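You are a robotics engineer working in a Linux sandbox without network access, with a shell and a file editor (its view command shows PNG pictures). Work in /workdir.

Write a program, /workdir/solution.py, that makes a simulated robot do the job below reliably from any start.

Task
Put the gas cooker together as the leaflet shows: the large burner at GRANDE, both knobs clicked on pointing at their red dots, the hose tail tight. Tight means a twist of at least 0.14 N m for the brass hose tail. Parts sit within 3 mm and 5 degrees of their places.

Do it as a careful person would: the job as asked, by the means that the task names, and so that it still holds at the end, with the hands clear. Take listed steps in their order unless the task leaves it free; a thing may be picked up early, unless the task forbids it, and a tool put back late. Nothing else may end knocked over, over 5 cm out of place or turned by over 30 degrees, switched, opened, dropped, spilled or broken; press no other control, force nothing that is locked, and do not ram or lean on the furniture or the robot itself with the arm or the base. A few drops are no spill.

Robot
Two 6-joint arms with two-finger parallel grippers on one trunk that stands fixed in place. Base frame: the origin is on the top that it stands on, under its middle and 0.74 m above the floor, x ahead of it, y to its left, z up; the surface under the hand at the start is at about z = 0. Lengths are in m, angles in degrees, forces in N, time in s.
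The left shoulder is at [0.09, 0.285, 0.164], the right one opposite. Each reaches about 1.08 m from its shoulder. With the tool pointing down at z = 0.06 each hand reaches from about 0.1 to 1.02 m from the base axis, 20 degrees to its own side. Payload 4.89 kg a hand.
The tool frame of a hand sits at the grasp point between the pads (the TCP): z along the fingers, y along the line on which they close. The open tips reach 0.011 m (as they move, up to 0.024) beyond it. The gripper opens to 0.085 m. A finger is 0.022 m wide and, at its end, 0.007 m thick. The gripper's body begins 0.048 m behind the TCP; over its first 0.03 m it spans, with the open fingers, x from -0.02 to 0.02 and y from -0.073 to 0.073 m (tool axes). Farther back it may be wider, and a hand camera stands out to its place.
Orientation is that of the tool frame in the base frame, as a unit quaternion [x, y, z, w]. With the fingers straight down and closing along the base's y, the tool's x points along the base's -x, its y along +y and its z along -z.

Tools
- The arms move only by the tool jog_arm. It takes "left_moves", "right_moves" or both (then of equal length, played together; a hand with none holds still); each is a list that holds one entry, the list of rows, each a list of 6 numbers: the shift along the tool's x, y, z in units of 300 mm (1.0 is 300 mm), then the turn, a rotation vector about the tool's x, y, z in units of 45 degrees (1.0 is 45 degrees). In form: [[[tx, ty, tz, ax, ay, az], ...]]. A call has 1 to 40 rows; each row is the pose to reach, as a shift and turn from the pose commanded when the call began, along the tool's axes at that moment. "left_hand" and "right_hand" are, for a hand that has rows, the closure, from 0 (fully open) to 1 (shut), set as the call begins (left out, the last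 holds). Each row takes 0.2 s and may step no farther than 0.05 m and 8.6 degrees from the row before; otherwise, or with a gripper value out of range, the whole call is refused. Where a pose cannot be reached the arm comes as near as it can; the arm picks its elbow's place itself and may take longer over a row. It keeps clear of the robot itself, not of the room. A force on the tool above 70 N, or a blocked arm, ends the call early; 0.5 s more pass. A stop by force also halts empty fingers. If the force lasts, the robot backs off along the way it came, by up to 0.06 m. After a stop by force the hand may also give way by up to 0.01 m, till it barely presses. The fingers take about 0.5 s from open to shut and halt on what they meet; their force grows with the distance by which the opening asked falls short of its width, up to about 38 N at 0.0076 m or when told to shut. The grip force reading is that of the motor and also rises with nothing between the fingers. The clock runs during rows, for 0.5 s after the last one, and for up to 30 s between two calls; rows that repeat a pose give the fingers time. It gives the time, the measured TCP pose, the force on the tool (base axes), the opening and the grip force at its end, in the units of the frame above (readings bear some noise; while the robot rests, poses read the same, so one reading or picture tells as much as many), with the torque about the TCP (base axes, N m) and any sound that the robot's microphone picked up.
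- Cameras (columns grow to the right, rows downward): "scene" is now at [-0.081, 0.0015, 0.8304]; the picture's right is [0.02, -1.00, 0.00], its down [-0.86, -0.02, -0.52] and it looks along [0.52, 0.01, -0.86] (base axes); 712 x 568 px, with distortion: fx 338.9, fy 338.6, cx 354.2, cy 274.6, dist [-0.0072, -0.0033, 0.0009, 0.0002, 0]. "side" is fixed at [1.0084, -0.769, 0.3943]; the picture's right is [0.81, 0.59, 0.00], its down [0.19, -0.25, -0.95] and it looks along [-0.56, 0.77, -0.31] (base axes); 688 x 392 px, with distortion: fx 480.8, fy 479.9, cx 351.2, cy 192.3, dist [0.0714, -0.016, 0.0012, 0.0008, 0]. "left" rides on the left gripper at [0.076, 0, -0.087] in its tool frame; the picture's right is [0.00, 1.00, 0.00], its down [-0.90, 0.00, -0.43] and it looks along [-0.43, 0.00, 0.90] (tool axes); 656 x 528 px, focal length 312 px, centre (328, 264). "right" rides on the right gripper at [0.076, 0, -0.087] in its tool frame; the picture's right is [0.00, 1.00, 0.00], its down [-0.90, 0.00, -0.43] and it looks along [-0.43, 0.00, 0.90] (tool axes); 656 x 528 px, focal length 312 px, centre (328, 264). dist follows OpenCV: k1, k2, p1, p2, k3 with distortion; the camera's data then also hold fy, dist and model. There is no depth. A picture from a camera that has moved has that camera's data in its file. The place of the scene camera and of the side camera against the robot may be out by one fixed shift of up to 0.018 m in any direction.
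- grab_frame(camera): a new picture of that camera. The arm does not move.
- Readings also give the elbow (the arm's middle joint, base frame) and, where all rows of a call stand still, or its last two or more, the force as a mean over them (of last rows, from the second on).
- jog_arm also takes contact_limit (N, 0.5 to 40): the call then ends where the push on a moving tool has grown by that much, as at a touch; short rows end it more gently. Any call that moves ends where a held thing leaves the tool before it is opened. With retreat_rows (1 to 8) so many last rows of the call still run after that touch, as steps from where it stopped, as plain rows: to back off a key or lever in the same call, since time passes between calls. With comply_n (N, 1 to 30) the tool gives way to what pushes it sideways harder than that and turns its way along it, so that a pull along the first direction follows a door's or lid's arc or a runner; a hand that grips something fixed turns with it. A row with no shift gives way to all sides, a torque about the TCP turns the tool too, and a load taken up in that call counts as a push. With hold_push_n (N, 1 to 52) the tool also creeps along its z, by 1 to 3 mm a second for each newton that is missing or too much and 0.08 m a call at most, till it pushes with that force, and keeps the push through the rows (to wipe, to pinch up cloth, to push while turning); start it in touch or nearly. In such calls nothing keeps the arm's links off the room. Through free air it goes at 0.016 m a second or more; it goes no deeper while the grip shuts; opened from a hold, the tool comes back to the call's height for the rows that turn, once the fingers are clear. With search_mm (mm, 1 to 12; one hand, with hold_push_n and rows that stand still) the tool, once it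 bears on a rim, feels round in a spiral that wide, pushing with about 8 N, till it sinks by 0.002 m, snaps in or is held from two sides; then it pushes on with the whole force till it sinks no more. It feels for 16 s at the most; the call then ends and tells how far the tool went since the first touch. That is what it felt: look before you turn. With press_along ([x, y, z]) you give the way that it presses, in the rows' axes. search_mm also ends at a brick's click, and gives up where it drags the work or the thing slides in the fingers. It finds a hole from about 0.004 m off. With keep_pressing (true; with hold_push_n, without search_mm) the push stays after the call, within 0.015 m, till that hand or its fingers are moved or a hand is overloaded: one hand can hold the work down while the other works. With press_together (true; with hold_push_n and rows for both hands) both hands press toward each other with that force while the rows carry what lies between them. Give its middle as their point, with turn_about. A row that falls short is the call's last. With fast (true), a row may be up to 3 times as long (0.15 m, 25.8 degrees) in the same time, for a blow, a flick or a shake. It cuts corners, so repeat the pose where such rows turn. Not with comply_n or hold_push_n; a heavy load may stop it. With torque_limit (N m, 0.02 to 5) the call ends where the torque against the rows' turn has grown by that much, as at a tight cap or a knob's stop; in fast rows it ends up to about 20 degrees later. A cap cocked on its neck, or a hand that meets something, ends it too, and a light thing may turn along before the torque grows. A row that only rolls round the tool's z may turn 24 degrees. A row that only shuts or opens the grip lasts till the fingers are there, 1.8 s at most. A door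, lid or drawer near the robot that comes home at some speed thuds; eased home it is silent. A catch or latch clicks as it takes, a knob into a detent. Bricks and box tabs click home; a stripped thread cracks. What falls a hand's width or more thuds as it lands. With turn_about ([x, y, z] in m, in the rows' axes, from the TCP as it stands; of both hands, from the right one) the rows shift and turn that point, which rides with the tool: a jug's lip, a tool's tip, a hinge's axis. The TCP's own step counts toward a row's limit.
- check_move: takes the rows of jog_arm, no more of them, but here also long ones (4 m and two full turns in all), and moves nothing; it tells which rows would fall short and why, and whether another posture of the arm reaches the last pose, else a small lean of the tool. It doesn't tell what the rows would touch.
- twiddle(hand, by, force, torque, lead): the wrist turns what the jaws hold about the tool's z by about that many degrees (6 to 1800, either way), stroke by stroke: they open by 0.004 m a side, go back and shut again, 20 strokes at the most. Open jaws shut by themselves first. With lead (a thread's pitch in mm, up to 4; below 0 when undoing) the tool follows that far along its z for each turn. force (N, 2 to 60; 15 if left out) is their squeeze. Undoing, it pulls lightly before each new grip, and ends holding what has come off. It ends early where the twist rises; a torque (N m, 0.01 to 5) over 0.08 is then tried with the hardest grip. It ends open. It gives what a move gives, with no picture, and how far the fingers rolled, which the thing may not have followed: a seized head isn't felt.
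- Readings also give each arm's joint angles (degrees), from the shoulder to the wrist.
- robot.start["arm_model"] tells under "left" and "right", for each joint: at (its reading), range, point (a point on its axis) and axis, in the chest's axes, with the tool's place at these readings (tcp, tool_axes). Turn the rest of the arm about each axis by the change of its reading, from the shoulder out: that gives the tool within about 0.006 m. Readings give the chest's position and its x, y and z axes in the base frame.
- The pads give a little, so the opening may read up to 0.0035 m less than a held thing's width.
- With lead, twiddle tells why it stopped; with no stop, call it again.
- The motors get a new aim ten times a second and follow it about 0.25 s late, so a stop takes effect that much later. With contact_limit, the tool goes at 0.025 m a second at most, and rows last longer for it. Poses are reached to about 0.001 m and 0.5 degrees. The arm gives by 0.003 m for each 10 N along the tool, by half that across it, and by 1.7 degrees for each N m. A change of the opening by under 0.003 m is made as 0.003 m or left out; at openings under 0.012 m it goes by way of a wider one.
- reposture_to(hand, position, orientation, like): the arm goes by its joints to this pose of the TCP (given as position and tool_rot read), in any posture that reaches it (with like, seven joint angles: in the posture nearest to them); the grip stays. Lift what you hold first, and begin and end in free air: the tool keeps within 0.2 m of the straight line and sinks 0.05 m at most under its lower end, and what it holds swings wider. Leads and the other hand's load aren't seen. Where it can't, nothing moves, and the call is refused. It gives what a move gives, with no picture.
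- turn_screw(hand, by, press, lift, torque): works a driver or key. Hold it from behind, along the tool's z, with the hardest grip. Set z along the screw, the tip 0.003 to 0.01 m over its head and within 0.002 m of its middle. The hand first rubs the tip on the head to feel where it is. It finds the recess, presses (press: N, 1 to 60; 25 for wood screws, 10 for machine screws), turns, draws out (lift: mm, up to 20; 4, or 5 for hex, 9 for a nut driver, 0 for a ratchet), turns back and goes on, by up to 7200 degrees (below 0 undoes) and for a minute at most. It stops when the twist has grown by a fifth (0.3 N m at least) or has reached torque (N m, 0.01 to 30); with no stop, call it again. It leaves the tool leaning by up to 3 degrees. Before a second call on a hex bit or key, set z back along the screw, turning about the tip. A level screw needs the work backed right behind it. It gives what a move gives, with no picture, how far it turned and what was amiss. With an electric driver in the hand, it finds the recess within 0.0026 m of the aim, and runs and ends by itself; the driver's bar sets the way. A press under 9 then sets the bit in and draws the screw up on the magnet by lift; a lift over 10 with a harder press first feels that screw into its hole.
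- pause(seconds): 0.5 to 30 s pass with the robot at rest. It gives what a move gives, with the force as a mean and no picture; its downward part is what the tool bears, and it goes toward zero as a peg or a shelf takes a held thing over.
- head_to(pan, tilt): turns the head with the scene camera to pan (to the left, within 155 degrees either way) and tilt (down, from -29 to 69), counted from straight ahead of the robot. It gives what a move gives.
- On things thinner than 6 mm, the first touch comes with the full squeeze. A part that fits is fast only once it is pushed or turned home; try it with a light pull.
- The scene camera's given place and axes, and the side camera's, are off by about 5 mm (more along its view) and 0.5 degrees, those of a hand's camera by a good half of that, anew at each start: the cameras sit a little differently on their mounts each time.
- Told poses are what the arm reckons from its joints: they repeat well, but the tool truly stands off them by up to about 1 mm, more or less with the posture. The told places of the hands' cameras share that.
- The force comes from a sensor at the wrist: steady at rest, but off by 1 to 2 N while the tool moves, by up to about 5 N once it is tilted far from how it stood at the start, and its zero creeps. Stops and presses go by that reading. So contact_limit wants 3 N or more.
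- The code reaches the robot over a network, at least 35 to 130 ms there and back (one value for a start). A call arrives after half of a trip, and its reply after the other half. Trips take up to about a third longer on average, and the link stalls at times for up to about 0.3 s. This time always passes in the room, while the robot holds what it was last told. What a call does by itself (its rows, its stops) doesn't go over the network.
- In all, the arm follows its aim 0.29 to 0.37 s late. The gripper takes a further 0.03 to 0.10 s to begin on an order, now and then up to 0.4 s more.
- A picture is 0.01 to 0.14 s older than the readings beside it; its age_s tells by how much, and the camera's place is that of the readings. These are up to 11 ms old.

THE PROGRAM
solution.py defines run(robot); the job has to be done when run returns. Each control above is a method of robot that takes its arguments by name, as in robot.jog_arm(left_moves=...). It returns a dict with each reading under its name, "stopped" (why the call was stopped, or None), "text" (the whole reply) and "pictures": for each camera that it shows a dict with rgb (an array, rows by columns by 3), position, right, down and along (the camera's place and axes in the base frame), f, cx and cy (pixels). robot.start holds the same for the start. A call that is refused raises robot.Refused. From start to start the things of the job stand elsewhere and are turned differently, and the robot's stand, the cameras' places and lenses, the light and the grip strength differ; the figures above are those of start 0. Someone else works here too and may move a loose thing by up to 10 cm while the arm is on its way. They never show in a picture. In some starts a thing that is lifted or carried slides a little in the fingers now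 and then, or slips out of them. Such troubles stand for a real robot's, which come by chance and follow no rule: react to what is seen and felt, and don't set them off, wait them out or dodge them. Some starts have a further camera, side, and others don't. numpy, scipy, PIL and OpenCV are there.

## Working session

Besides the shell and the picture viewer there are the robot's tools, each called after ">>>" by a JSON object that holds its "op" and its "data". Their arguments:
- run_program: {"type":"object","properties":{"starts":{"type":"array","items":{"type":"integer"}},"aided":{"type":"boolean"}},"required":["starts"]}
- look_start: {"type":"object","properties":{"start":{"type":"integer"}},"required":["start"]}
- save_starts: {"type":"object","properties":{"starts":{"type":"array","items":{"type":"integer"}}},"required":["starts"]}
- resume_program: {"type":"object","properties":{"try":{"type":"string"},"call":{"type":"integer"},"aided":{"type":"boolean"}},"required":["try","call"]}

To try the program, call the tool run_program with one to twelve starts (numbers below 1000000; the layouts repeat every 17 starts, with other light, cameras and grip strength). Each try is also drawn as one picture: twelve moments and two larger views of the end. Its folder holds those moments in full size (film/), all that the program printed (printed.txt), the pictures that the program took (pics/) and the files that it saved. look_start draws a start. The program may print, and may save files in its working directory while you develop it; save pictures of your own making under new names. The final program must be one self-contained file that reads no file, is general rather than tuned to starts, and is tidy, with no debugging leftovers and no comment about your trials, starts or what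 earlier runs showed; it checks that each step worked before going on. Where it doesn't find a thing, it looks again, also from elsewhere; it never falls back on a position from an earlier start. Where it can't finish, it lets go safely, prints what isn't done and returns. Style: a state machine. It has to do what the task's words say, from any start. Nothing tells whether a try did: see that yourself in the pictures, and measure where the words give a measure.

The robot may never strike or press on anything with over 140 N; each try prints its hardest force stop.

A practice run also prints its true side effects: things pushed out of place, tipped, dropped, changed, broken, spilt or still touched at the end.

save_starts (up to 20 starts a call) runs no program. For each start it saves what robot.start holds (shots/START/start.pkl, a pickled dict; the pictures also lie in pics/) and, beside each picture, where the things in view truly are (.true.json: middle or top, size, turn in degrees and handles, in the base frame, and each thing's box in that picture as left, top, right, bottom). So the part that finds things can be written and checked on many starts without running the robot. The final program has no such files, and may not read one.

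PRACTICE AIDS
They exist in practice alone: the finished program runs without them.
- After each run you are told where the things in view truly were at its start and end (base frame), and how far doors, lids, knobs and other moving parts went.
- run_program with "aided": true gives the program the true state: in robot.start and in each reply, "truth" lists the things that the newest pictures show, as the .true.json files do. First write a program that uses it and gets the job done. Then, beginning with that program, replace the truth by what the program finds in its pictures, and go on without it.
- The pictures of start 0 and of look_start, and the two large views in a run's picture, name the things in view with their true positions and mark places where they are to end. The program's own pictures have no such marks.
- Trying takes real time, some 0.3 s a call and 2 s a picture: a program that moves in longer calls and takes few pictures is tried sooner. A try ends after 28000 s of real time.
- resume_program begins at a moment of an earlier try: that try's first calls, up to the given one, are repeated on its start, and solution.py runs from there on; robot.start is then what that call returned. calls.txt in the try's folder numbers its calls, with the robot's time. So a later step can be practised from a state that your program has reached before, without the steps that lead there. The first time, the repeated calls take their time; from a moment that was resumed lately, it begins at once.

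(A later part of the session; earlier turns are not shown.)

>>> {"op": "run_program", "data": {"starts": [352,353,354,355,356,357,358,359,360,361,362,363]}}

```text
start 352: the program ran to its end; ended at 698 s after 330 calls; force stops 0; side effects: none; picture: runs/038_start352/film.png
truly, at the start (base frame, m): gas cooker body middle [0.51, -0.026, 0.04], turned 94.0 degrees; steel drip dish middle [0.572, -0.391, 0.01], turned 89.0 degrees; large burner head middle [0.543, -0.275, 0.017], turned 89.0 degrees; large brass flame ring middle [0.461, -0.273, 0.012], turned 89.0 degrees; large black burner cap middle [0.381, -0.271, 0.012], turned 89.0 degrees; black pan support middle [0.42, -0.391, 0.031], turned 89.0 degrees; steel drip dish middle [0.557, 0.34, 0.01], turned 90.0 degrees; small burner head middle [0.525, 0.225, 0.017], turned 90.0 degrees; small brass flame ring middle [0.443, 0.225, 0.012], turned 90.0 degrees; small black burner cap middle [0.266, 0.212, 0.007], turned 136.0 degrees; black pan support middle [0.405, 0.344, 0.031], turned 90.0 degrees; black cooker knob middle [0.623, -0.272, 0.015], turned 69.0 degrees; black cooker knob middle [0.605, 0.22, 0.015], turned 110.0 degrees; brass hose tail middle [0.627, 0.278, 0.023], turned 90.0 degrees; small burner tray middle [0.485, 0.3, 0.007], turned 90.0 degrees; large burner tray middle [0.501, -0.349, 0.007], turned 89.0 degrees
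truly, at the end (base frame, m): gas cooker body middle [0.51, -0.026, 0.04], turned 94.0 degrees; steel drip dish middle [0.507, -0.115, 0.072], turned 122.0 degrees; large burner head middle [0.507, -0.115, 0.079], turned 92.0 degrees; large brass flame ring middle [0.507, -0.115, 0.092], turned 93.0 degrees; large black burner cap middle [0.507, -0.115, 0.1], turned 92.0 degrees; black pan support middle [0.507, -0.115, 0.093], turned 94.0 degrees; steel drip dish middle [0.494, 0.061, 0.072], turned 64.0 degrees; small burner head middle [0.495, 0.061, 0.079], turned 64.0 degrees; small brass flame ring middle [0.495, 0.06, 0.092], turned 64.0 degrees; small black burner cap middle [0.495, 0.06, 0.1], turned 109.0 degrees; black pan support middle [0.495, 0.06, 0.093], turned 94.0 degrees; black cooker knob middle [0.611, -0.065, 0.079], turned 93.0 degrees; black cooker knob middle [0.605, 0.025, 0.079], turned 94.0 degrees; brass hose tail middle [0.384, 0.095, 0.087], turned -86.0 degrees
The cooker is put together.

start 353: the program ran to its end; ended at 619 s after 295 calls; force stops 0; side effects: none; picture: runs/038_start353/film.png
truly, at the start (base frame, m): gas cooker body middle [0.446, 0.033, 0.04], turned 92.0 degrees; steel drip dish middle [0.57, -0.347, 0.01], turned 86.0 degrees; large burner head middle [0.545, -0.23, 0.017], turned 86.0 degrees; large brass flame ring middle [0.464, -0.225, 0.012], turned 86.0 degrees; large black burner cap middle [0.384, -0.22, 0.012], turned 86.0 degrees; black pan support middle [0.418, -0.341, 0.031], turned 86.0 degrees; steel drip dish middle [0.557, 0.39, 0.01], turned 90.0 degrees; small burner head middle [0.525, 0.275, 0.017], turned 90.0 degrees; small brass flame ring middle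 [0.443, 0.275, 0.012], turned 90.0 degrees; small black burner cap middle [0.337, 0.265, 0.013], turned 170.0 degrees; black pan support middle [0.405, 0.394, 0.031], turned 90.0 degrees; black cooker knob middle [0.626, -0.23, 0.015], turned 66.0 degrees; black cooker knob middle [0.605, 0.27, 0.015], turned 110.0 degrees; brass hose tail middle [0.627, 0.328, 0.023], turned 90.0 degrees; small burner tray middle [0.485, 0.35, 0.007], turned 90.0 degrees; large burner tray middle [0.501, -0.303, 0.007], turned 86.0 degrees
truly, at the end (base frame, m): gas cooker body middle [0.446, 0.033, 0.04], turned 92.0 degrees; steel drip dish middle [0.44, -0.056, 0.072], turned 120.0 degrees; large burner head middle [0.44, -0.056, 0.079], turned 119.0 degrees; large brass flame ring middle [0.44, -0.056, 0.092], turned 119.0 degrees; large black burner cap middle [0.44, -0.056, 0.1], turned 119.0 degrees; black pan support middle [0.441, -0.056, 0.093], turned 93.0 degrees; steel drip dish middle [0.432, 0.119, 0.072], turned 62.0 degrees; small burner head middle [0.433, 0.121, 0.079], turned 63.0 degrees; small brass flame ring middle [0.433, 0.12, 0.092], turned 63.0 degrees; small black burner cap middle [0.434, 0.119, 0.1], turned 142.0 degrees; black pan support middle [0.433, 0.12, 0.093], turned 93.0 degrees; black cooker knob middle [0.546, -0.008, 0.079], turned 93.0 degrees; black cooker knob middle [0.542, 0.082, 0.079], turned 92.0 degrees; brass hose tail middle [0.323, 0.158, 0.087], turned -85.0 degrees
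approach, the large burner's drip dish: it has been moved
The cooker is put together.

start 354: the program ran to its end; ended at 739 s after 321 calls; force stops 0; side effects: none; picture: runs/038_start354/film.png
truly, at the start (base frame, m): gas cooker body middle [0.493, -0.03, 0.04], turned -99.0 degrees; steel drip dish middle [0.557, -0.4, 0.01], turned 90.0 degrees; large burner head middle [0.525, -0.285, 0.017], turned 90.0 degrees; large brass flame ring middle [0.435, -0.275, 0.012], turned -179.0 degrees; large black burner cap middle [0.363, -0.285, 0.012], turned 90.0 degrees; black pan support middle [0.405, -0.404, 0.031], turned 90.0 degrees; steel drip dish middle [0.557, 0.34, 0.01], turned 90.0 degrees; small burner head middle [0.525, 0.225, 0.017], turned 90.0 degrees; small brass flame ring middle [0.443, 0.225, 0.012], turned 90.0 degrees; small black burner cap middle [0.363, 0.225, 0.012], turned 90.0 degrees; black pan support middle [0.405, 0.344, 0.031], turned 90.0 degrees; black cooker knob middle [0.605, -0.28, 0.015], turned 70.0 degrees; black cooker knob middle [0.605, 0.22, 0.015], turned 110.0 degrees; brass hose tail middle [0.627, 0.278, 0.023], turned 90.0 degrees; small burner tray middle [0.485, 0.3, 0.007], turned 90.0 degrees; large burner tray middle [0.485, -0.36, 0.007], turned 90.0 degrees
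truly, at the end (base frame, m): gas cooker body middle [0.493, -0.03, 0.04], turned -99.0 degrees; steel drip dish middle [0.517, 0.055, 0.072], turned 141.0 degrees; large burner head middle [0.516, 0.056, 0.079], turned 117.0 degrees; large brass flame ring middle [0.516, 0.056, 0.092], turned -154.0 degrees; large black burner cap middle [0.516, 0.056, 0.1], turned 111.0 degrees; black pan support middle [0.516, 0.056, 0.093], turned 171.0 degrees; steel drip dish middle [0.489, -0.119, 0.072], turned 51.0 degrees; small burner head middle [0.489, -0.119, 0.079], turned 51.0 degrees; small brass flame ring middle [0.489, -0.119, 0.092], turned 50.0 degrees; small black burner cap middle [0.489, -0.119, 0.1], turned 51.0 degrees; black pan support middle [0.49, -0.12, 0.093], turned -9.0 degrees; black cooker knob middle [0.403, 0.03, 0.079], turned -99.0 degrees; black cooker knob middle [0.389, -0.059, 0.079], turned -99.0 degrees; brass hose tail middle [0.589, -0.177, 0.087], turned 54.0 degrees
The cooker is put together.

start 355: the program ran to its end; ended at 591 s after 283 calls; force stops 0; side effects: none; picture: runs/038_start355/film.png
truly, at the start (base frame, m): gas cooker body middle [0.498, 0.03, 0.04], turned 92.0 degrees; steel drip dish middle [0.574, -0.366, 0.01], turned 166.0 degrees; large burner head middle [0.525, -0.235, 0.017], turned 90.0 degrees; large brass flame ring middle [0.443, -0.235, 0.012], turned 90.0 degrees; large black burner cap middle [0.363, -0.235, 0.012], turned 90.0 degrees; black pan support middle [0.405, -0.354, 0.031], turned 90.0 degrees; steel drip dish middle [0.557, 0.39, 0.01], turned 90.0 degrees; small burner head middle [0.525, 0.275, 0.017], turned 90.0 degrees; small brass flame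 ring middle [0.467, 0.294, 0.012], turned -81.0 degrees; small black burner cap middle [0.363, 0.275, 0.012], turned 90.0 degrees; black pan support middle [0.405, 0.394, 0.031], turned 90.0 degrees; black cooker knob middle [0.605, -0.23, 0.015], turned 70.0 degrees; black cooker knob middle [0.605, 0.27, 0.015], turned 110.0 degrees; brass hose tail middle [0.627, 0.328, 0.023], turned 90.0 degrees; small burner tray middle [0.485, 0.35, 0.007], turned 90.0 degrees; gas cooker leaflet middle [0.185, 0.016, 0.133], turned 96.0 degrees
truly, at the end (base frame, m): gas cooker body middle [0.498, 0.03, 0.04], turned 92.0 degrees; steel drip dish middle [0.491, -0.058, 0.072], turned -162.0 degrees; large burner head middle [0.492, -0.058, 0.079], turned 122.0 degrees; large brass flame ring middle [0.492, -0.058, 0.092], turned 122.0 degrees; large black burner cap middle [0.492, -0.058, 0.1], turned 92.0 degrees; black pan support middle [0.492, -0.058, 0.093], turned 92.0 degrees; steel drip dish middle [0.486, 0.117, 0.072], turned 59.0 degrees; small burner head middle [0.486, 0.118, 0.079], turned 63.0 degrees; small brass flame ring middle [0.486, 0.117, 0.092], turned -109.0 degrees; small black burner cap middle [0.485, 0.117, 0.1], turned 62.0 degrees; black pan support middle [0.486, 0.117, 0.093], turned 92.0 degrees; black cooker knob middle [0.598, -0.012, 0.079], turned 92.0 degrees; black cooker knob middle [0.595, 0.078, 0.079], turned 92.0 degrees; brass hose tail middle [0.376, 0.156, 0.087], turned 67.0 degrees
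The cooker is put together.

start 356: the program ran to its end; ended at 623 s after 291 calls; force stops 0; side effects: none; picture: runs/038_start356/film.png
truly, at the start (base frame, m): gas cooker body middle [0.483, 0.009, 0.04], turned 94.0 degrees; steel drip dish middle [0.557, -0.35, 0.01], turned 90.0 degrees; large burner head middle [0.525, -0.235, 0.017], turned 90.0 degrees; large brass flame ring middle [0.443, -0.235, 0.012], turned 90.0 degrees; large black burner cap middle [0.228, -0.261, 0.007], turned -34.0 degrees; black pan support middle [0.405, -0.354, 0.031], turned 90.0 degrees; steel drip dish middle [0.557, 0.39, 0.01], turned 90.0 degrees; small burner head middle [0.502, 0.264, 0.016], turned 157.0 degrees; small brass flame ring middle [0.443, 0.275, 0.012], turned 90.0 degrees; small black burner cap middle [0.267, 0.287, 0.007], turned -102.0 degrees; black pan support middle [0.425, 0.402, 0.031], turned 178.0 degrees; black cooker knob middle [0.605, -0.23, 0.015], turned 70.0 degrees; black cooker knob middle [0.605, 0.27, 0.015], turned 110.0 degrees; brass hose tail middle [0.627, 0.328, 0.023], turned 90.0 degrees; small burner tray middle [0.485, 0.35, 0.007], turned 90.0 degrees; large burner tray middle [0.485, -0.31, 0.007], turned 90.0 degrees
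truly, at the end (base frame, m): gas cooker body middle [0.483, 0.009, 0.04], turned 94.0 degrees; steel drip dish middle [0.48, -0.079, 0.072], turned 125.0 degrees; large burner head middle [0.48, -0.079, 0.079], turned 94.0 degrees; large brass flame ring middle [0.48, -0.079, 0.092], turned 94.0 degrees; large black burner cap middle [0.48, -0.078, 0.1], turned -30.0 degrees; black pan support middle [0.48, -0.078, 0.093], turned 93.0 degrees; steel drip dish middle [0.468, 0.096, 0.072], turned 61.0 degrees; small burner head middle [0.469, 0.097, 0.079], turned 131.0 degrees; small brass flame ring middle [0.469, 0.097, 0.092], turned 65.0 degrees; small black burner cap middle [0.47, 0.096, 0.1], turned -128.0 degrees; black pan support middle [0.47, 0.097, 0.093], turned 94.0 degrees; black cooker knob middle [0.585, -0.029, 0.079], turned 93.0 degrees; black cooker knob middle [0.579, 0.061, 0.079], turned 94.0 degrees; brass hose tail middle [0.358, 0.131, 0.087], turned 68.0 degrees
truly, parts that move: brown mailer left inner wall turns from 90 (shut) to 0 (open) degrees: 0 at the start, 0 to 0 on the way, 0 at the end
The cooker is put together.

start 357: the program ran to its end; ended at 699 s after 328 calls; force stops 0; side effects: none; picture: runs/038_start357/film.png
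truly, at the start (base frame, m): gas cooker body middle [0.502, -0.023, 0.04], turned 93.0 degrees; steel drip dish middle [0.573, -0.389, 0.01], turned 93.0 degrees; large burner head middle [0.535, -0.276, 0.017], turned 93.0 degrees; large brass flame ring middle [0.453, -0.28, 0.012], turned 93.0 degrees; large black burner cap middle [0.258, -0.308, 0.007], turned -151.0 degrees; black pan support middle [0.422, -0.401, 0.031], turned 93.0 degrees; steel drip dish middle [0.557, 0.34, 0.01], turned 90.0 degrees; small burner head middle [0.504, 0.243, 0.016], turned -57.0 degrees; small brass flame ring middle [0.443, 0.225, 0.012], turned 90.0 degrees; small black burner cap middle [0.302, 0.229, 0.009], turned 156.0 degrees; black pan support middle [0.405, 0.344, 0.031], turned 90.0 degrees; black cooker knob middle [0.615, -0.266, 0.015], turned 73.0 degrees; black cooker knob middle [0.605, 0.22, 0.015], turned 110.0 degrees; brass hose tail middle [0.627, 0.278, 0.023], turned 90.0 degrees; large burner tray middle [0.499, -0.353, 0.007], turned 93.0 degrees; small burner tray middle [0.485, 0.3, 0.007], turned 90.0 degrees
truly, at the end (base frame, m): gas cooker body middle [0.502, -0.023, 0.04], turned 93.0 degrees; steel drip dish middle [0.498, -0.112, 0.072], turned 126.0 degrees; large burner head middle [0.498, -0.111, 0.079], turned 96.0 degrees; large brass flame ring middle [0.499, -0.111, 0.092], turned 126.0 degrees; large black burner cap middle [0.499, -0.112, 0.1], turned -148.0 degrees; black pan support middle [0.499, -0.111, 0.093], turned 93.0 degrees; steel drip dish middle [0.487, 0.064, 0.072], turned 63.0 degrees; small burner head middle [0.488, 0.064, 0.079], turned -83.0 degrees; small brass flame ring middle [0.488, 0.064,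 0.092], turned 63.0 degrees; small black burner cap middle [0.487, 0.064, 0.1], turned 125.0 degrees; black pan support middle [0.488, 0.064, 0.093], turned 94.0 degrees; black cooker knob middle [0.604, -0.062, 0.079], turned 94.0 degrees; black cooker knob middle [0.598, 0.028, 0.079], turned 93.0 degrees; brass hose tail middle [0.377, 0.099, 0.087], turned 68.0 degrees
take, the large burner's knob: the fingers did not close on it
The cooker is put together.

start 358: the program ran to its end; ended at 650 s after 290 calls; force stops 0; side effects: none; picture: runs/038_start358/film.png
truly, at the start (base frame, m): gas cooker body middle [0.5, -0.044, 0.04], turned 89.0 degrees; steel drip dish middle [0.541, -0.385, 0.01], turned 81.0 degrees; large burner head middle [0.525, -0.285, 0.017], turned 90.0 degrees; large brass flame ring middle [0.443, -0.285, 0.012], turned 90.0 degrees; large black burner cap middle [0.251, -0.292, 0.007], turned 142.0 degrees; black pan support middle [0.405, -0.404, 0.031], turned 90.0 degrees; steel drip dish middle [0.564, 0.326, 0.01], turned 91.0 degrees; small burner head middle [0.51, 0.182, 0.016], turned -101.0 degrees; small brass flame ring middle [0.452, 0.208, 0.012], turned 91.0 degrees; small black burner cap middle [0.35, 0.209, 0.013], turned 75.0 degrees; black pan support middle [0.411, 0.326, 0.031], turned 91.0 degrees; black cooker knob middle [0.605, -0.28, 0.015], turned 70.0 degrees; black cooker knob middle [0.614, 0.207, 0.015], turned 111.0 degrees; brass hose tail middle [0.635, 0.266, 0.023], turned 91.0 degrees; small burner tray middle [0.493, 0.284, 0.007], turned 91.0 degrees; large burner tray middle [0.485, -0.36, 0.007], turned 90.0 degrees
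truly, at the end (base frame, m): gas cooker body middle [0.5, -0.044, 0.04], turned 89.0 degrees; steel drip dish middle [0.489, -0.132, 0.072], turned 110.0 degrees; large burner head middle [0.49, -0.132, 0.079], turned 119.0 degrees; large brass flame ring middle [0.489, -0.132, 0.092], turned 119.0 degrees; large black burner cap middle [0.489, -0.132, 0.1], turned 143.0 degrees; black pan support middle [0.49, -0.132, 0.093], turned 89.0 degrees; steel drip dish middle [0.491, 0.044, 0.072], turned 61.0 degrees; small burner head middle [0.491, 0.044, 0.079], turned -132.0 degrees; small brass flame ring middle [0.491, 0.045, 0.092], turned 60.0 degrees; small black burner cap middle [0.492, 0.045, 0.1], turned 74.0 degrees; black pan support middle [0.492, 0.044, 0.093], turned 89.0 degrees; black cooker knob middle [0.598, -0.09, 0.079], turned 90.0 degrees; black cooker knob middle [0.599, 0.0, 0.079], turned 89.0 degrees; brass hose tail middle [0.384, 0.087, 0.087], turned 67.0 degrees
The cooker is put together.

start 359: the program ran to its end; ended at 658 s after 308 calls; force stops 0; side effects: none; picture: runs/038_start359/film.png
truly, at the start (base frame, m): gas cooker body middle [0.468, -0.04, 0.04], turned 92.0 degrees; steel drip dish middle [0.569, -0.417, 0.01], turned 58.0 degrees; large burner head middle [0.525, -0.285, 0.017], turned 90.0 degrees; large brass flame ring middle [0.443, -0.285, 0.012], turned 90.0 degrees; large black burner cap middle [0.363, -0.285, 0.012], turned 90.0 degrees; black pan support middle [0.405, -0.404, 0.031], turned 90.0 degrees; steel drip dish middle [0.557, 0.34, 0.01], turned 90.0 degrees; small burner head middle [0.545, 0.234, 0.016], turned -155.0 degrees; small brass flame ring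 middle [0.42, 0.246, 0.012], turned -171.0 degrees; small black burner cap middle [0.334, 0.225, 0.013], turned -10.0 degrees; black pan support middle [0.405, 0.344, 0.031], turned 90.0 degrees; black cooker knob middle [0.605, -0.28, 0.015], turned 70.0 degrees; black cooker knob middle [0.605, 0.22, 0.015], turned 110.0 degrees; brass hose tail middle [0.627, 0.278, 0.023], turned 90.0 degrees; large burner tray middle [0.485, -0.36, 0.007], turned 90.0 degrees; small burner tray middle [0.485, 0.3, 0.007], turned 90.0 degrees
truly, at the end (base frame, m): gas cooker body middle [0.468, -0.04, 0.04], turned 92.0 degrees; steel drip dish middle [0.462, -0.127, 0.072], turned 90.0 degrees; large burner head middle [0.462, -0.128, 0.079], turned 123.0 degrees; large brass flame ring middle [0.463, -0.129, 0.092], turned 122.0 degrees; large black burner cap middle [0.463, -0.129, 0.1], turned 121.0 degrees; black pan support middle [0.463, -0.128, 0.093], turned 92.0 degrees; steel drip dish middle [0.456, 0.048, 0.072], turned 62.0 degrees; small burner head middle [0.456, 0.048, 0.079], turned 177.0 degrees; small black burner cap middle [0.455, 0.047, 0.1], turned -38.0 degrees; black pan support middle [0.456, 0.048, 0.093], turned 92.0 degrees; black cooker knob middle [0.568, -0.081, 0.079], turned 92.0 degrees; black cooker knob middle [0.565, 0.009, 0.079], turned 92.0 degrees; brass hose tail middle [0.346, 0.086, 0.087], turned 66.0 degrees
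The cooker is put together.

start 360: the program ran to its end; ended at 722 s after 324 calls; force stops 0; side effects: none; picture: runs/038_start360/film.png
truly, at the start (base frame, m): gas cooker body middle [0.457, -0.033, 0.04], turned -85.0 degrees; steel drip dish middle [0.557, -0.4, 0.01], turned 90.0 degrees; large burner head middle [0.525, -0.285, 0.017], turned 90.0 degrees; large brass flame ring middle [0.443, -0.285, 0.012], turned 90.0 degrees; large black burner cap middle [0.363, -0.285, 0.012], turned 90.0 degrees; black pan support middle [0.405, -0.404, 0.031], turned 90.0 degrees; steel drip dish middle [0.557, 0.34, 0.01], turned 90.0 degrees; small burner head middle [0.501, 0.199, 0.016], turned -8.0 degrees; small brass flame ring middle [0.443, 0.225, 0.012], turned 90.0 degrees; small black burner cap middle [0.306, 0.255, 0.009], turned -87.0 degrees; black pan support middle [0.405, 0.344, 0.031], turned 90.0 degrees; black cooker knob middle [0.605, -0.28, 0.015], turned 70.0 degrees; black cooker knob middle [0.605, 0.22, 0.015], turned 110.0 degrees; brass hose tail middle [0.627, 0.278, 0.023], turned 90.0 degrees; small burner tray middle [0.485, 0.3, 0.007], turned 90.0 degrees; large burner tray middle [0.485, -0.36, 0.007], turned 90.0 degrees
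truly, at the end (base frame, m): gas cooker body middle [0.457, -0.033, 0.04], turned -85.0 degrees; steel drip dish middle [0.459, 0.056, 0.072], turned 124.0 degrees; large burner head middle [0.459, 0.056, 0.079], turned 125.0 degrees; large brass flame ring middle [0.459, 0.056, 0.092], turned 124.0 degrees; large black burner cap middle [0.459, 0.056, 0.1], turned 125.0 degrees; black pan support middle [0.459, 0.056, 0.093], turned -175.0 degrees; steel drip dish middle [0.472, -0.12, 0.072], turned 35.0 degrees; small burner head middle [0.473, -0.12, 0.079], turned -34.0 degrees; small brass flame ring middle [0.473, -0.12, 0.092], turned 64.0 degrees; small black burner cap middle [0.473, -0.121, 0.1], turned -83.0 degrees; black pan support middle [0.473, -0.12, 0.093], turned 4.0 degrees; black cooker knob middle [0.355, 0.004, 0.079], turned -85.0 degrees; black cooker knob middle [0.362, -0.085, 0.079], turned -85.0 degrees; brass hose tail middle [0.584, -0.153, 0.087], turned 64.0 degrees
approach, the large burner's drip dish: it has been moved
The cooker is put together.

start 361: the program ran to its end; ended at 697 s after 329 calls; force stops 0; side effects: none; picture: runs/038_start361/film.png
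truly, at the start (base frame, m): gas cooker body middle [0.508, -0.081, 0.04], turned 3.0 degrees; steel drip dish middle [0.562, -0.497, 0.01], turned 91.0 degrees; large burner head middle [0.527, -0.383, 0.017], turned 91.0 degrees; large brass flame ring middle [0.446, -0.385, 0.012], turned 91.0 degrees; large black burner cap middle [0.247, -0.429, 0.007], turned 43.0 degrees; black pan support middle [0.41, -0.505, 0.031], turned 91.0 degrees; steel drip dish middle [0.568, 0.233, 0.01], turned 91.0 degrees; small burner head middle [0.538, 0.118, 0.017], turned 91.0 degrees; small brass flame ring middle [0.456, 0.116, 0.012], turned 91.0 degrees; small black burner cap middle [0.279, 0.139, 0.007], turned 23.0 degrees; black pan support middle [0.416, 0.235, 0.031], turned 91.0 degrees; black cooker knob middle [0.607, -0.376, 0.015], turned 71.0 degrees; black cooker knob middle [0.618, 0.114, 0.015], turned 111.0 degrees; brass hose tail middle [0.639, 0.172, 0.023], turned 91.0 degrees; small burner tray middle [0.496, 0.192, 0.007], turned 91.0 degrees; large burner tray middle [0.489, -0.459, 0.007], turned 91.0 degrees
truly, at the end (base frame, m): gas cooker body middle [0.508, -0.081, 0.04], turned 4.0 degrees; steel drip dish middle [0.419, -0.077, 0.072], turned 155.0 degrees; large burner head middle [0.419, -0.077, 0.079], turned 125.0 degrees; large brass flame ring middle [0.419, -0.077, 0.092], turned 128.0 degrees; large black burner cap middle [0.419, -0.077, 0.1], turned 106.0 degrees; black pan support middle [0.419, -0.077, 0.093], turned -176.0 degrees; steel drip dish middle [0.594, -0.067, 0.072], turned 67.0 degrees; small burner head middle [0.595, -0.066, 0.079], turned 64.0 degrees; small brass flame ring middle [0.595, -0.066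, 0.092], turned 94.0 degrees; small black burner cap middle [0.595, -0.066, 0.1], turned -4.0 degrees; black pan support middle [0.594, -0.066, 0.093], turned 93.0 degrees; black cooker knob middle [0.469, -0.182, 0.079], turned 4.0 degrees; black cooker knob middle [0.559, -0.177, 0.079], turned 4.0 degrees; brass hose tail middle [0.63, 0.044, 0.087], turned 94.0 degrees
The cooker is put together.

start 362: the program ran to its end; ended at 621 s after 295 calls; force stops 0; side effects: none; picture: runs/038_start362/film.png
truly, at the start (base frame, m): gas cooker body middle [0.466, -0.024, 0.04], turned 87.0 degrees; steel drip dish middle [0.557, -0.4, 0.01], turned 90.0 degrees; large burner head middle [0.525, -0.285, 0.017], turned 90.0 degrees; large brass flame ring middle [0.423, -0.288, 0.012], turned -99.0 degrees; large black burner cap middle [0.303, -0.296, 0.01], turned 108.0 degrees; black pan support middle [0.405, -0.404, 0.031], turned 90.0 degrees; steel drip dish middle [0.557, 0.34, 0.01], turned 90.0 degrees; small burner head middle [0.525, 0.225, 0.017], turned 90.0 degrees; small brass flame ring middle [0.443, 0.225, 0.012], turned 90.0 degrees; small black burner cap middle [0.363, 0.225, 0.012], turned 90.0 degrees; black pan support middle [0.405, 0.344, 0.031], turned 90.0 degrees; black cooker knob middle [0.605, -0.28, 0.015], turned 70.0 degrees; black cooker knob middle [0.605, 0.22, 0.015], turned 110.0 degrees; brass hose tail middle [0.627, 0.278, 0.023], turned 90.0 degrees; large burner tray middle [0.485, -0.36, 0.007], turned 90.0 degrees; small burner tray middle [0.485, 0.3, 0.007], turned 90.0 degrees
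truly, at the end (base frame, m): gas cooker body middle [0.466, -0.024, 0.04], turned 87.0 degrees; steel drip dish middle [0.451, -0.112, 0.072], turned 117.0 degrees; large burner head middle [0.451, -0.111, 0.079], turned 119.0 degrees; large black burner cap middle [0.451, -0.111, 0.1], turned 137.0 degrees; black pan support middle [0.451, -0.112, 0.093], turned 87.0 degrees; steel drip dish middle [0.46, 0.065, 0.072], turned 57.0 degrees; small burner head middle [0.461, 0.065, 0.079], turned 57.0 degrees; small brass flame ring middle [0.462, 0.065, 0.092], turned 87.0 degrees; small black burner cap middle [0.461, 0.065, 0.1], turned 57.0 degrees; black pan support middle [0.461, 0.065, 0.093], turned 87.0 degrees; black cooker knob middle [0.562, -0.074, 0.079], turned 87.0 degrees; black cooker knob middle [0.567, 0.015, 0.079], turned 87.0 degrees; brass hose tail middle [0.356, 0.112, 0.087], turned 61.0 degrees
The cooker is put together.

start 363: the program ran to its end; ended at 658 s after 292 calls; force stops 0; side effects: none; picture: runs/038_start363/film.png
truly, at the start (base frame, m): gas cooker body middle [0.506, -0.077, 0.04], turned 177.0 degrees; steel drip dish middle [0.557, -0.4, 0.01], turned 90.0 degrees; large burner head middle [0.525, -0.285, 0.017], turned 90.0 degrees; large brass flame ring middle [0.443, -0.285, 0.012], turned 90.0 degrees; large black burner cap middle [0.363, -0.285, 0.012], turned 90.0 degrees; black pan support middle [0.405, -0.404, 0.031], turned 90.0 degrees; steel drip dish middle [0.557, 0.34, 0.01], turned 90.0 degrees; small burner head middle [0.488, 0.228, 0.016], turned -31.0 degrees; small brass flame ring middle [0.504, 0.162, 0.008], turned -176.0 degrees; small black burner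 cap middle [0.344, 0.205, 0.013], turned 85.0 degrees; black pan support middle [0.405, 0.344, 0.031], turned 90.0 degrees; black cooker knob middle [0.605, -0.28, 0.015], turned 70.0 degrees; black cooker knob middle [0.605, 0.22, 0.015], turned 110.0 degrees; brass hose tail middle [0.627, 0.278, 0.023], turned 90.0 degrees; small burner tray middle [0.485, 0.3, 0.007], turned 90.0 degrees; large burner tray middle [0.485, -0.36, 0.007], turned 90.0 degrees
truly, at the end (base frame, m): gas cooker body middle [0.506, -0.077, 0.04], turned 177.0 degrees; steel drip dish middle [0.594, -0.091, 0.072], turned 117.0 degrees; large burner head middle [0.593, -0.091, 0.079], turned 122.0 degrees; large brass flame ring middle [0.593, -0.09, 0.092], turned 117.0 degrees; large black burner cap middle [0.594, -0.09, 0.1], turned 117.0 degrees; black pan support middle [0.593, -0.09, 0.093], turned 87.0 degrees; steel drip dish middle [0.417, -0.081, 0.072], turned 30.0 degrees; small burner head middle [0.418, -0.082, 0.079], turned -63.0 degrees; small brass flame ring middle [0.417, -0.081, 0.092], turned 151.0 degrees; small black burner cap middle [0.417, -0.082, 0.1], turned 52.0 degrees; black pan support middle [0.418, -0.082, 0.093], turned -3.0 degrees; black cooker knob middle [0.556, 0.02, 0.079], turned 177.0 degrees; black cooker knob middle [0.466, 0.024, 0.079], turned 177.0 degrees; brass hose tail middle [0.37, -0.187, 0.087], turned 28.0 degrees
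The cooker is put together.
```

```bash
cd /workdir && cmp solution.py bak/solution_038.py && echo same && wc -l solution.py && python3 -m py_compile solution.py && echo compiles && ls runs | tail -14 && grep -nE "open\(|imwrite|pickle|truth|np\.load|\.save\(" solution.py | head
```

```text
same
2086 solution.py
compiles
037_start8015
037_start8016
038_start352
038_start353
038_start354
038_start355
038_start356
038_start357
038_start358
038_start359
038_start360
038_start361
038_start362
038_start363
```

View /workdir/runs/038_start359/film.png

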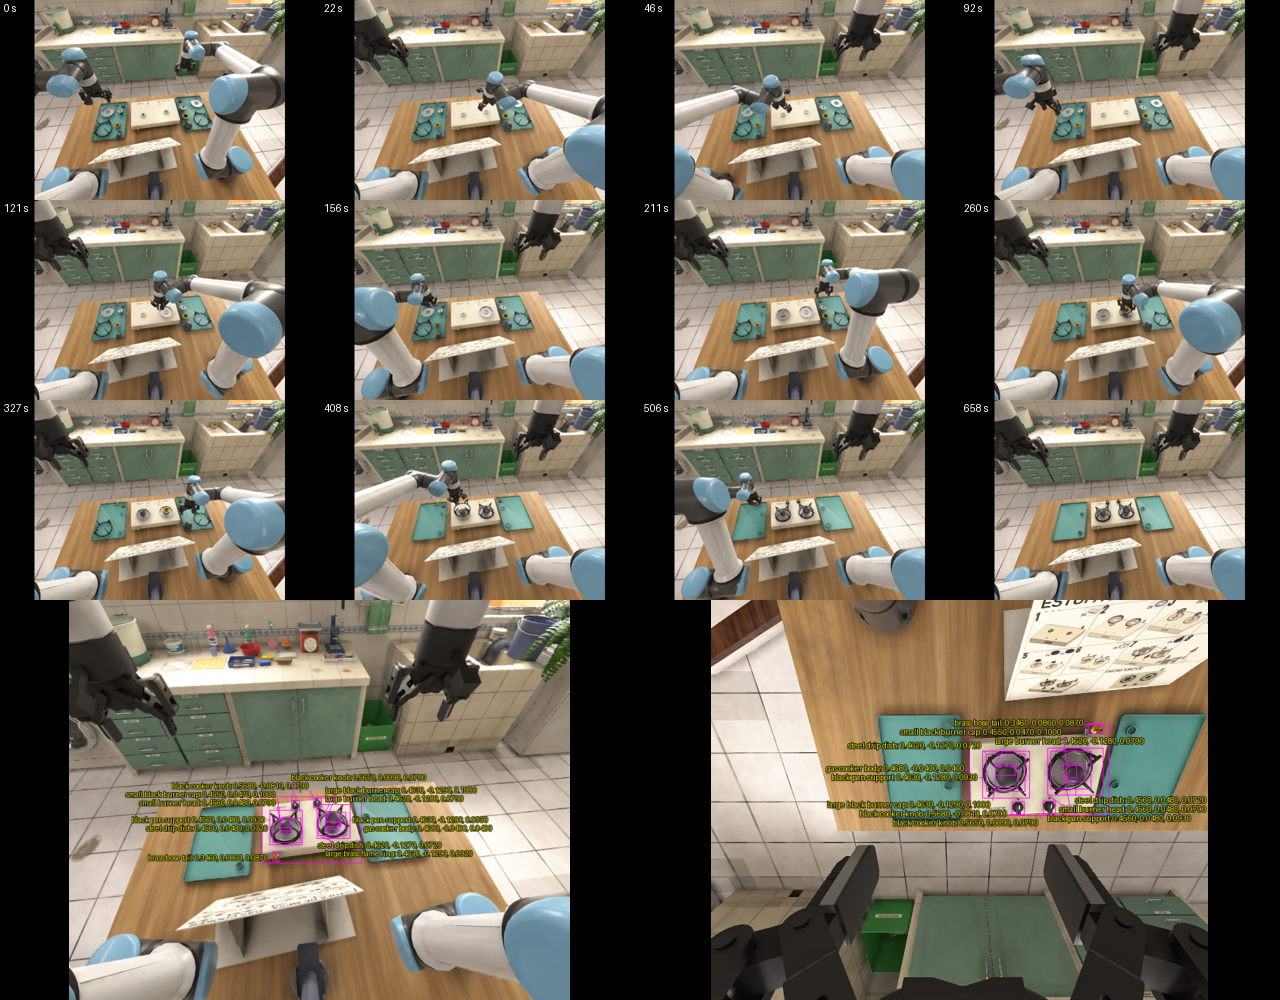

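View /workdir/runs/038_start362/film.png

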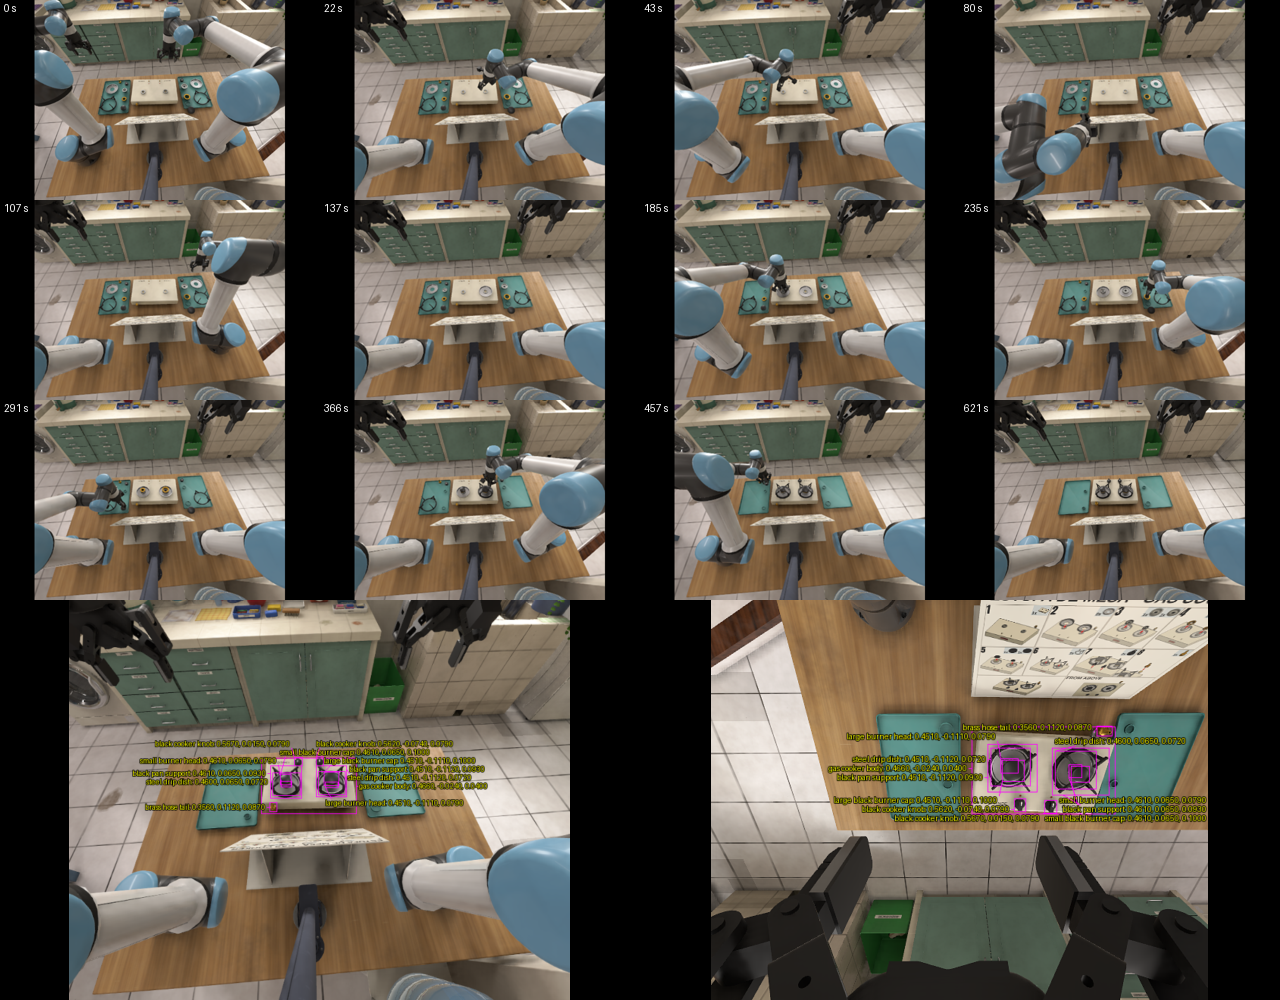

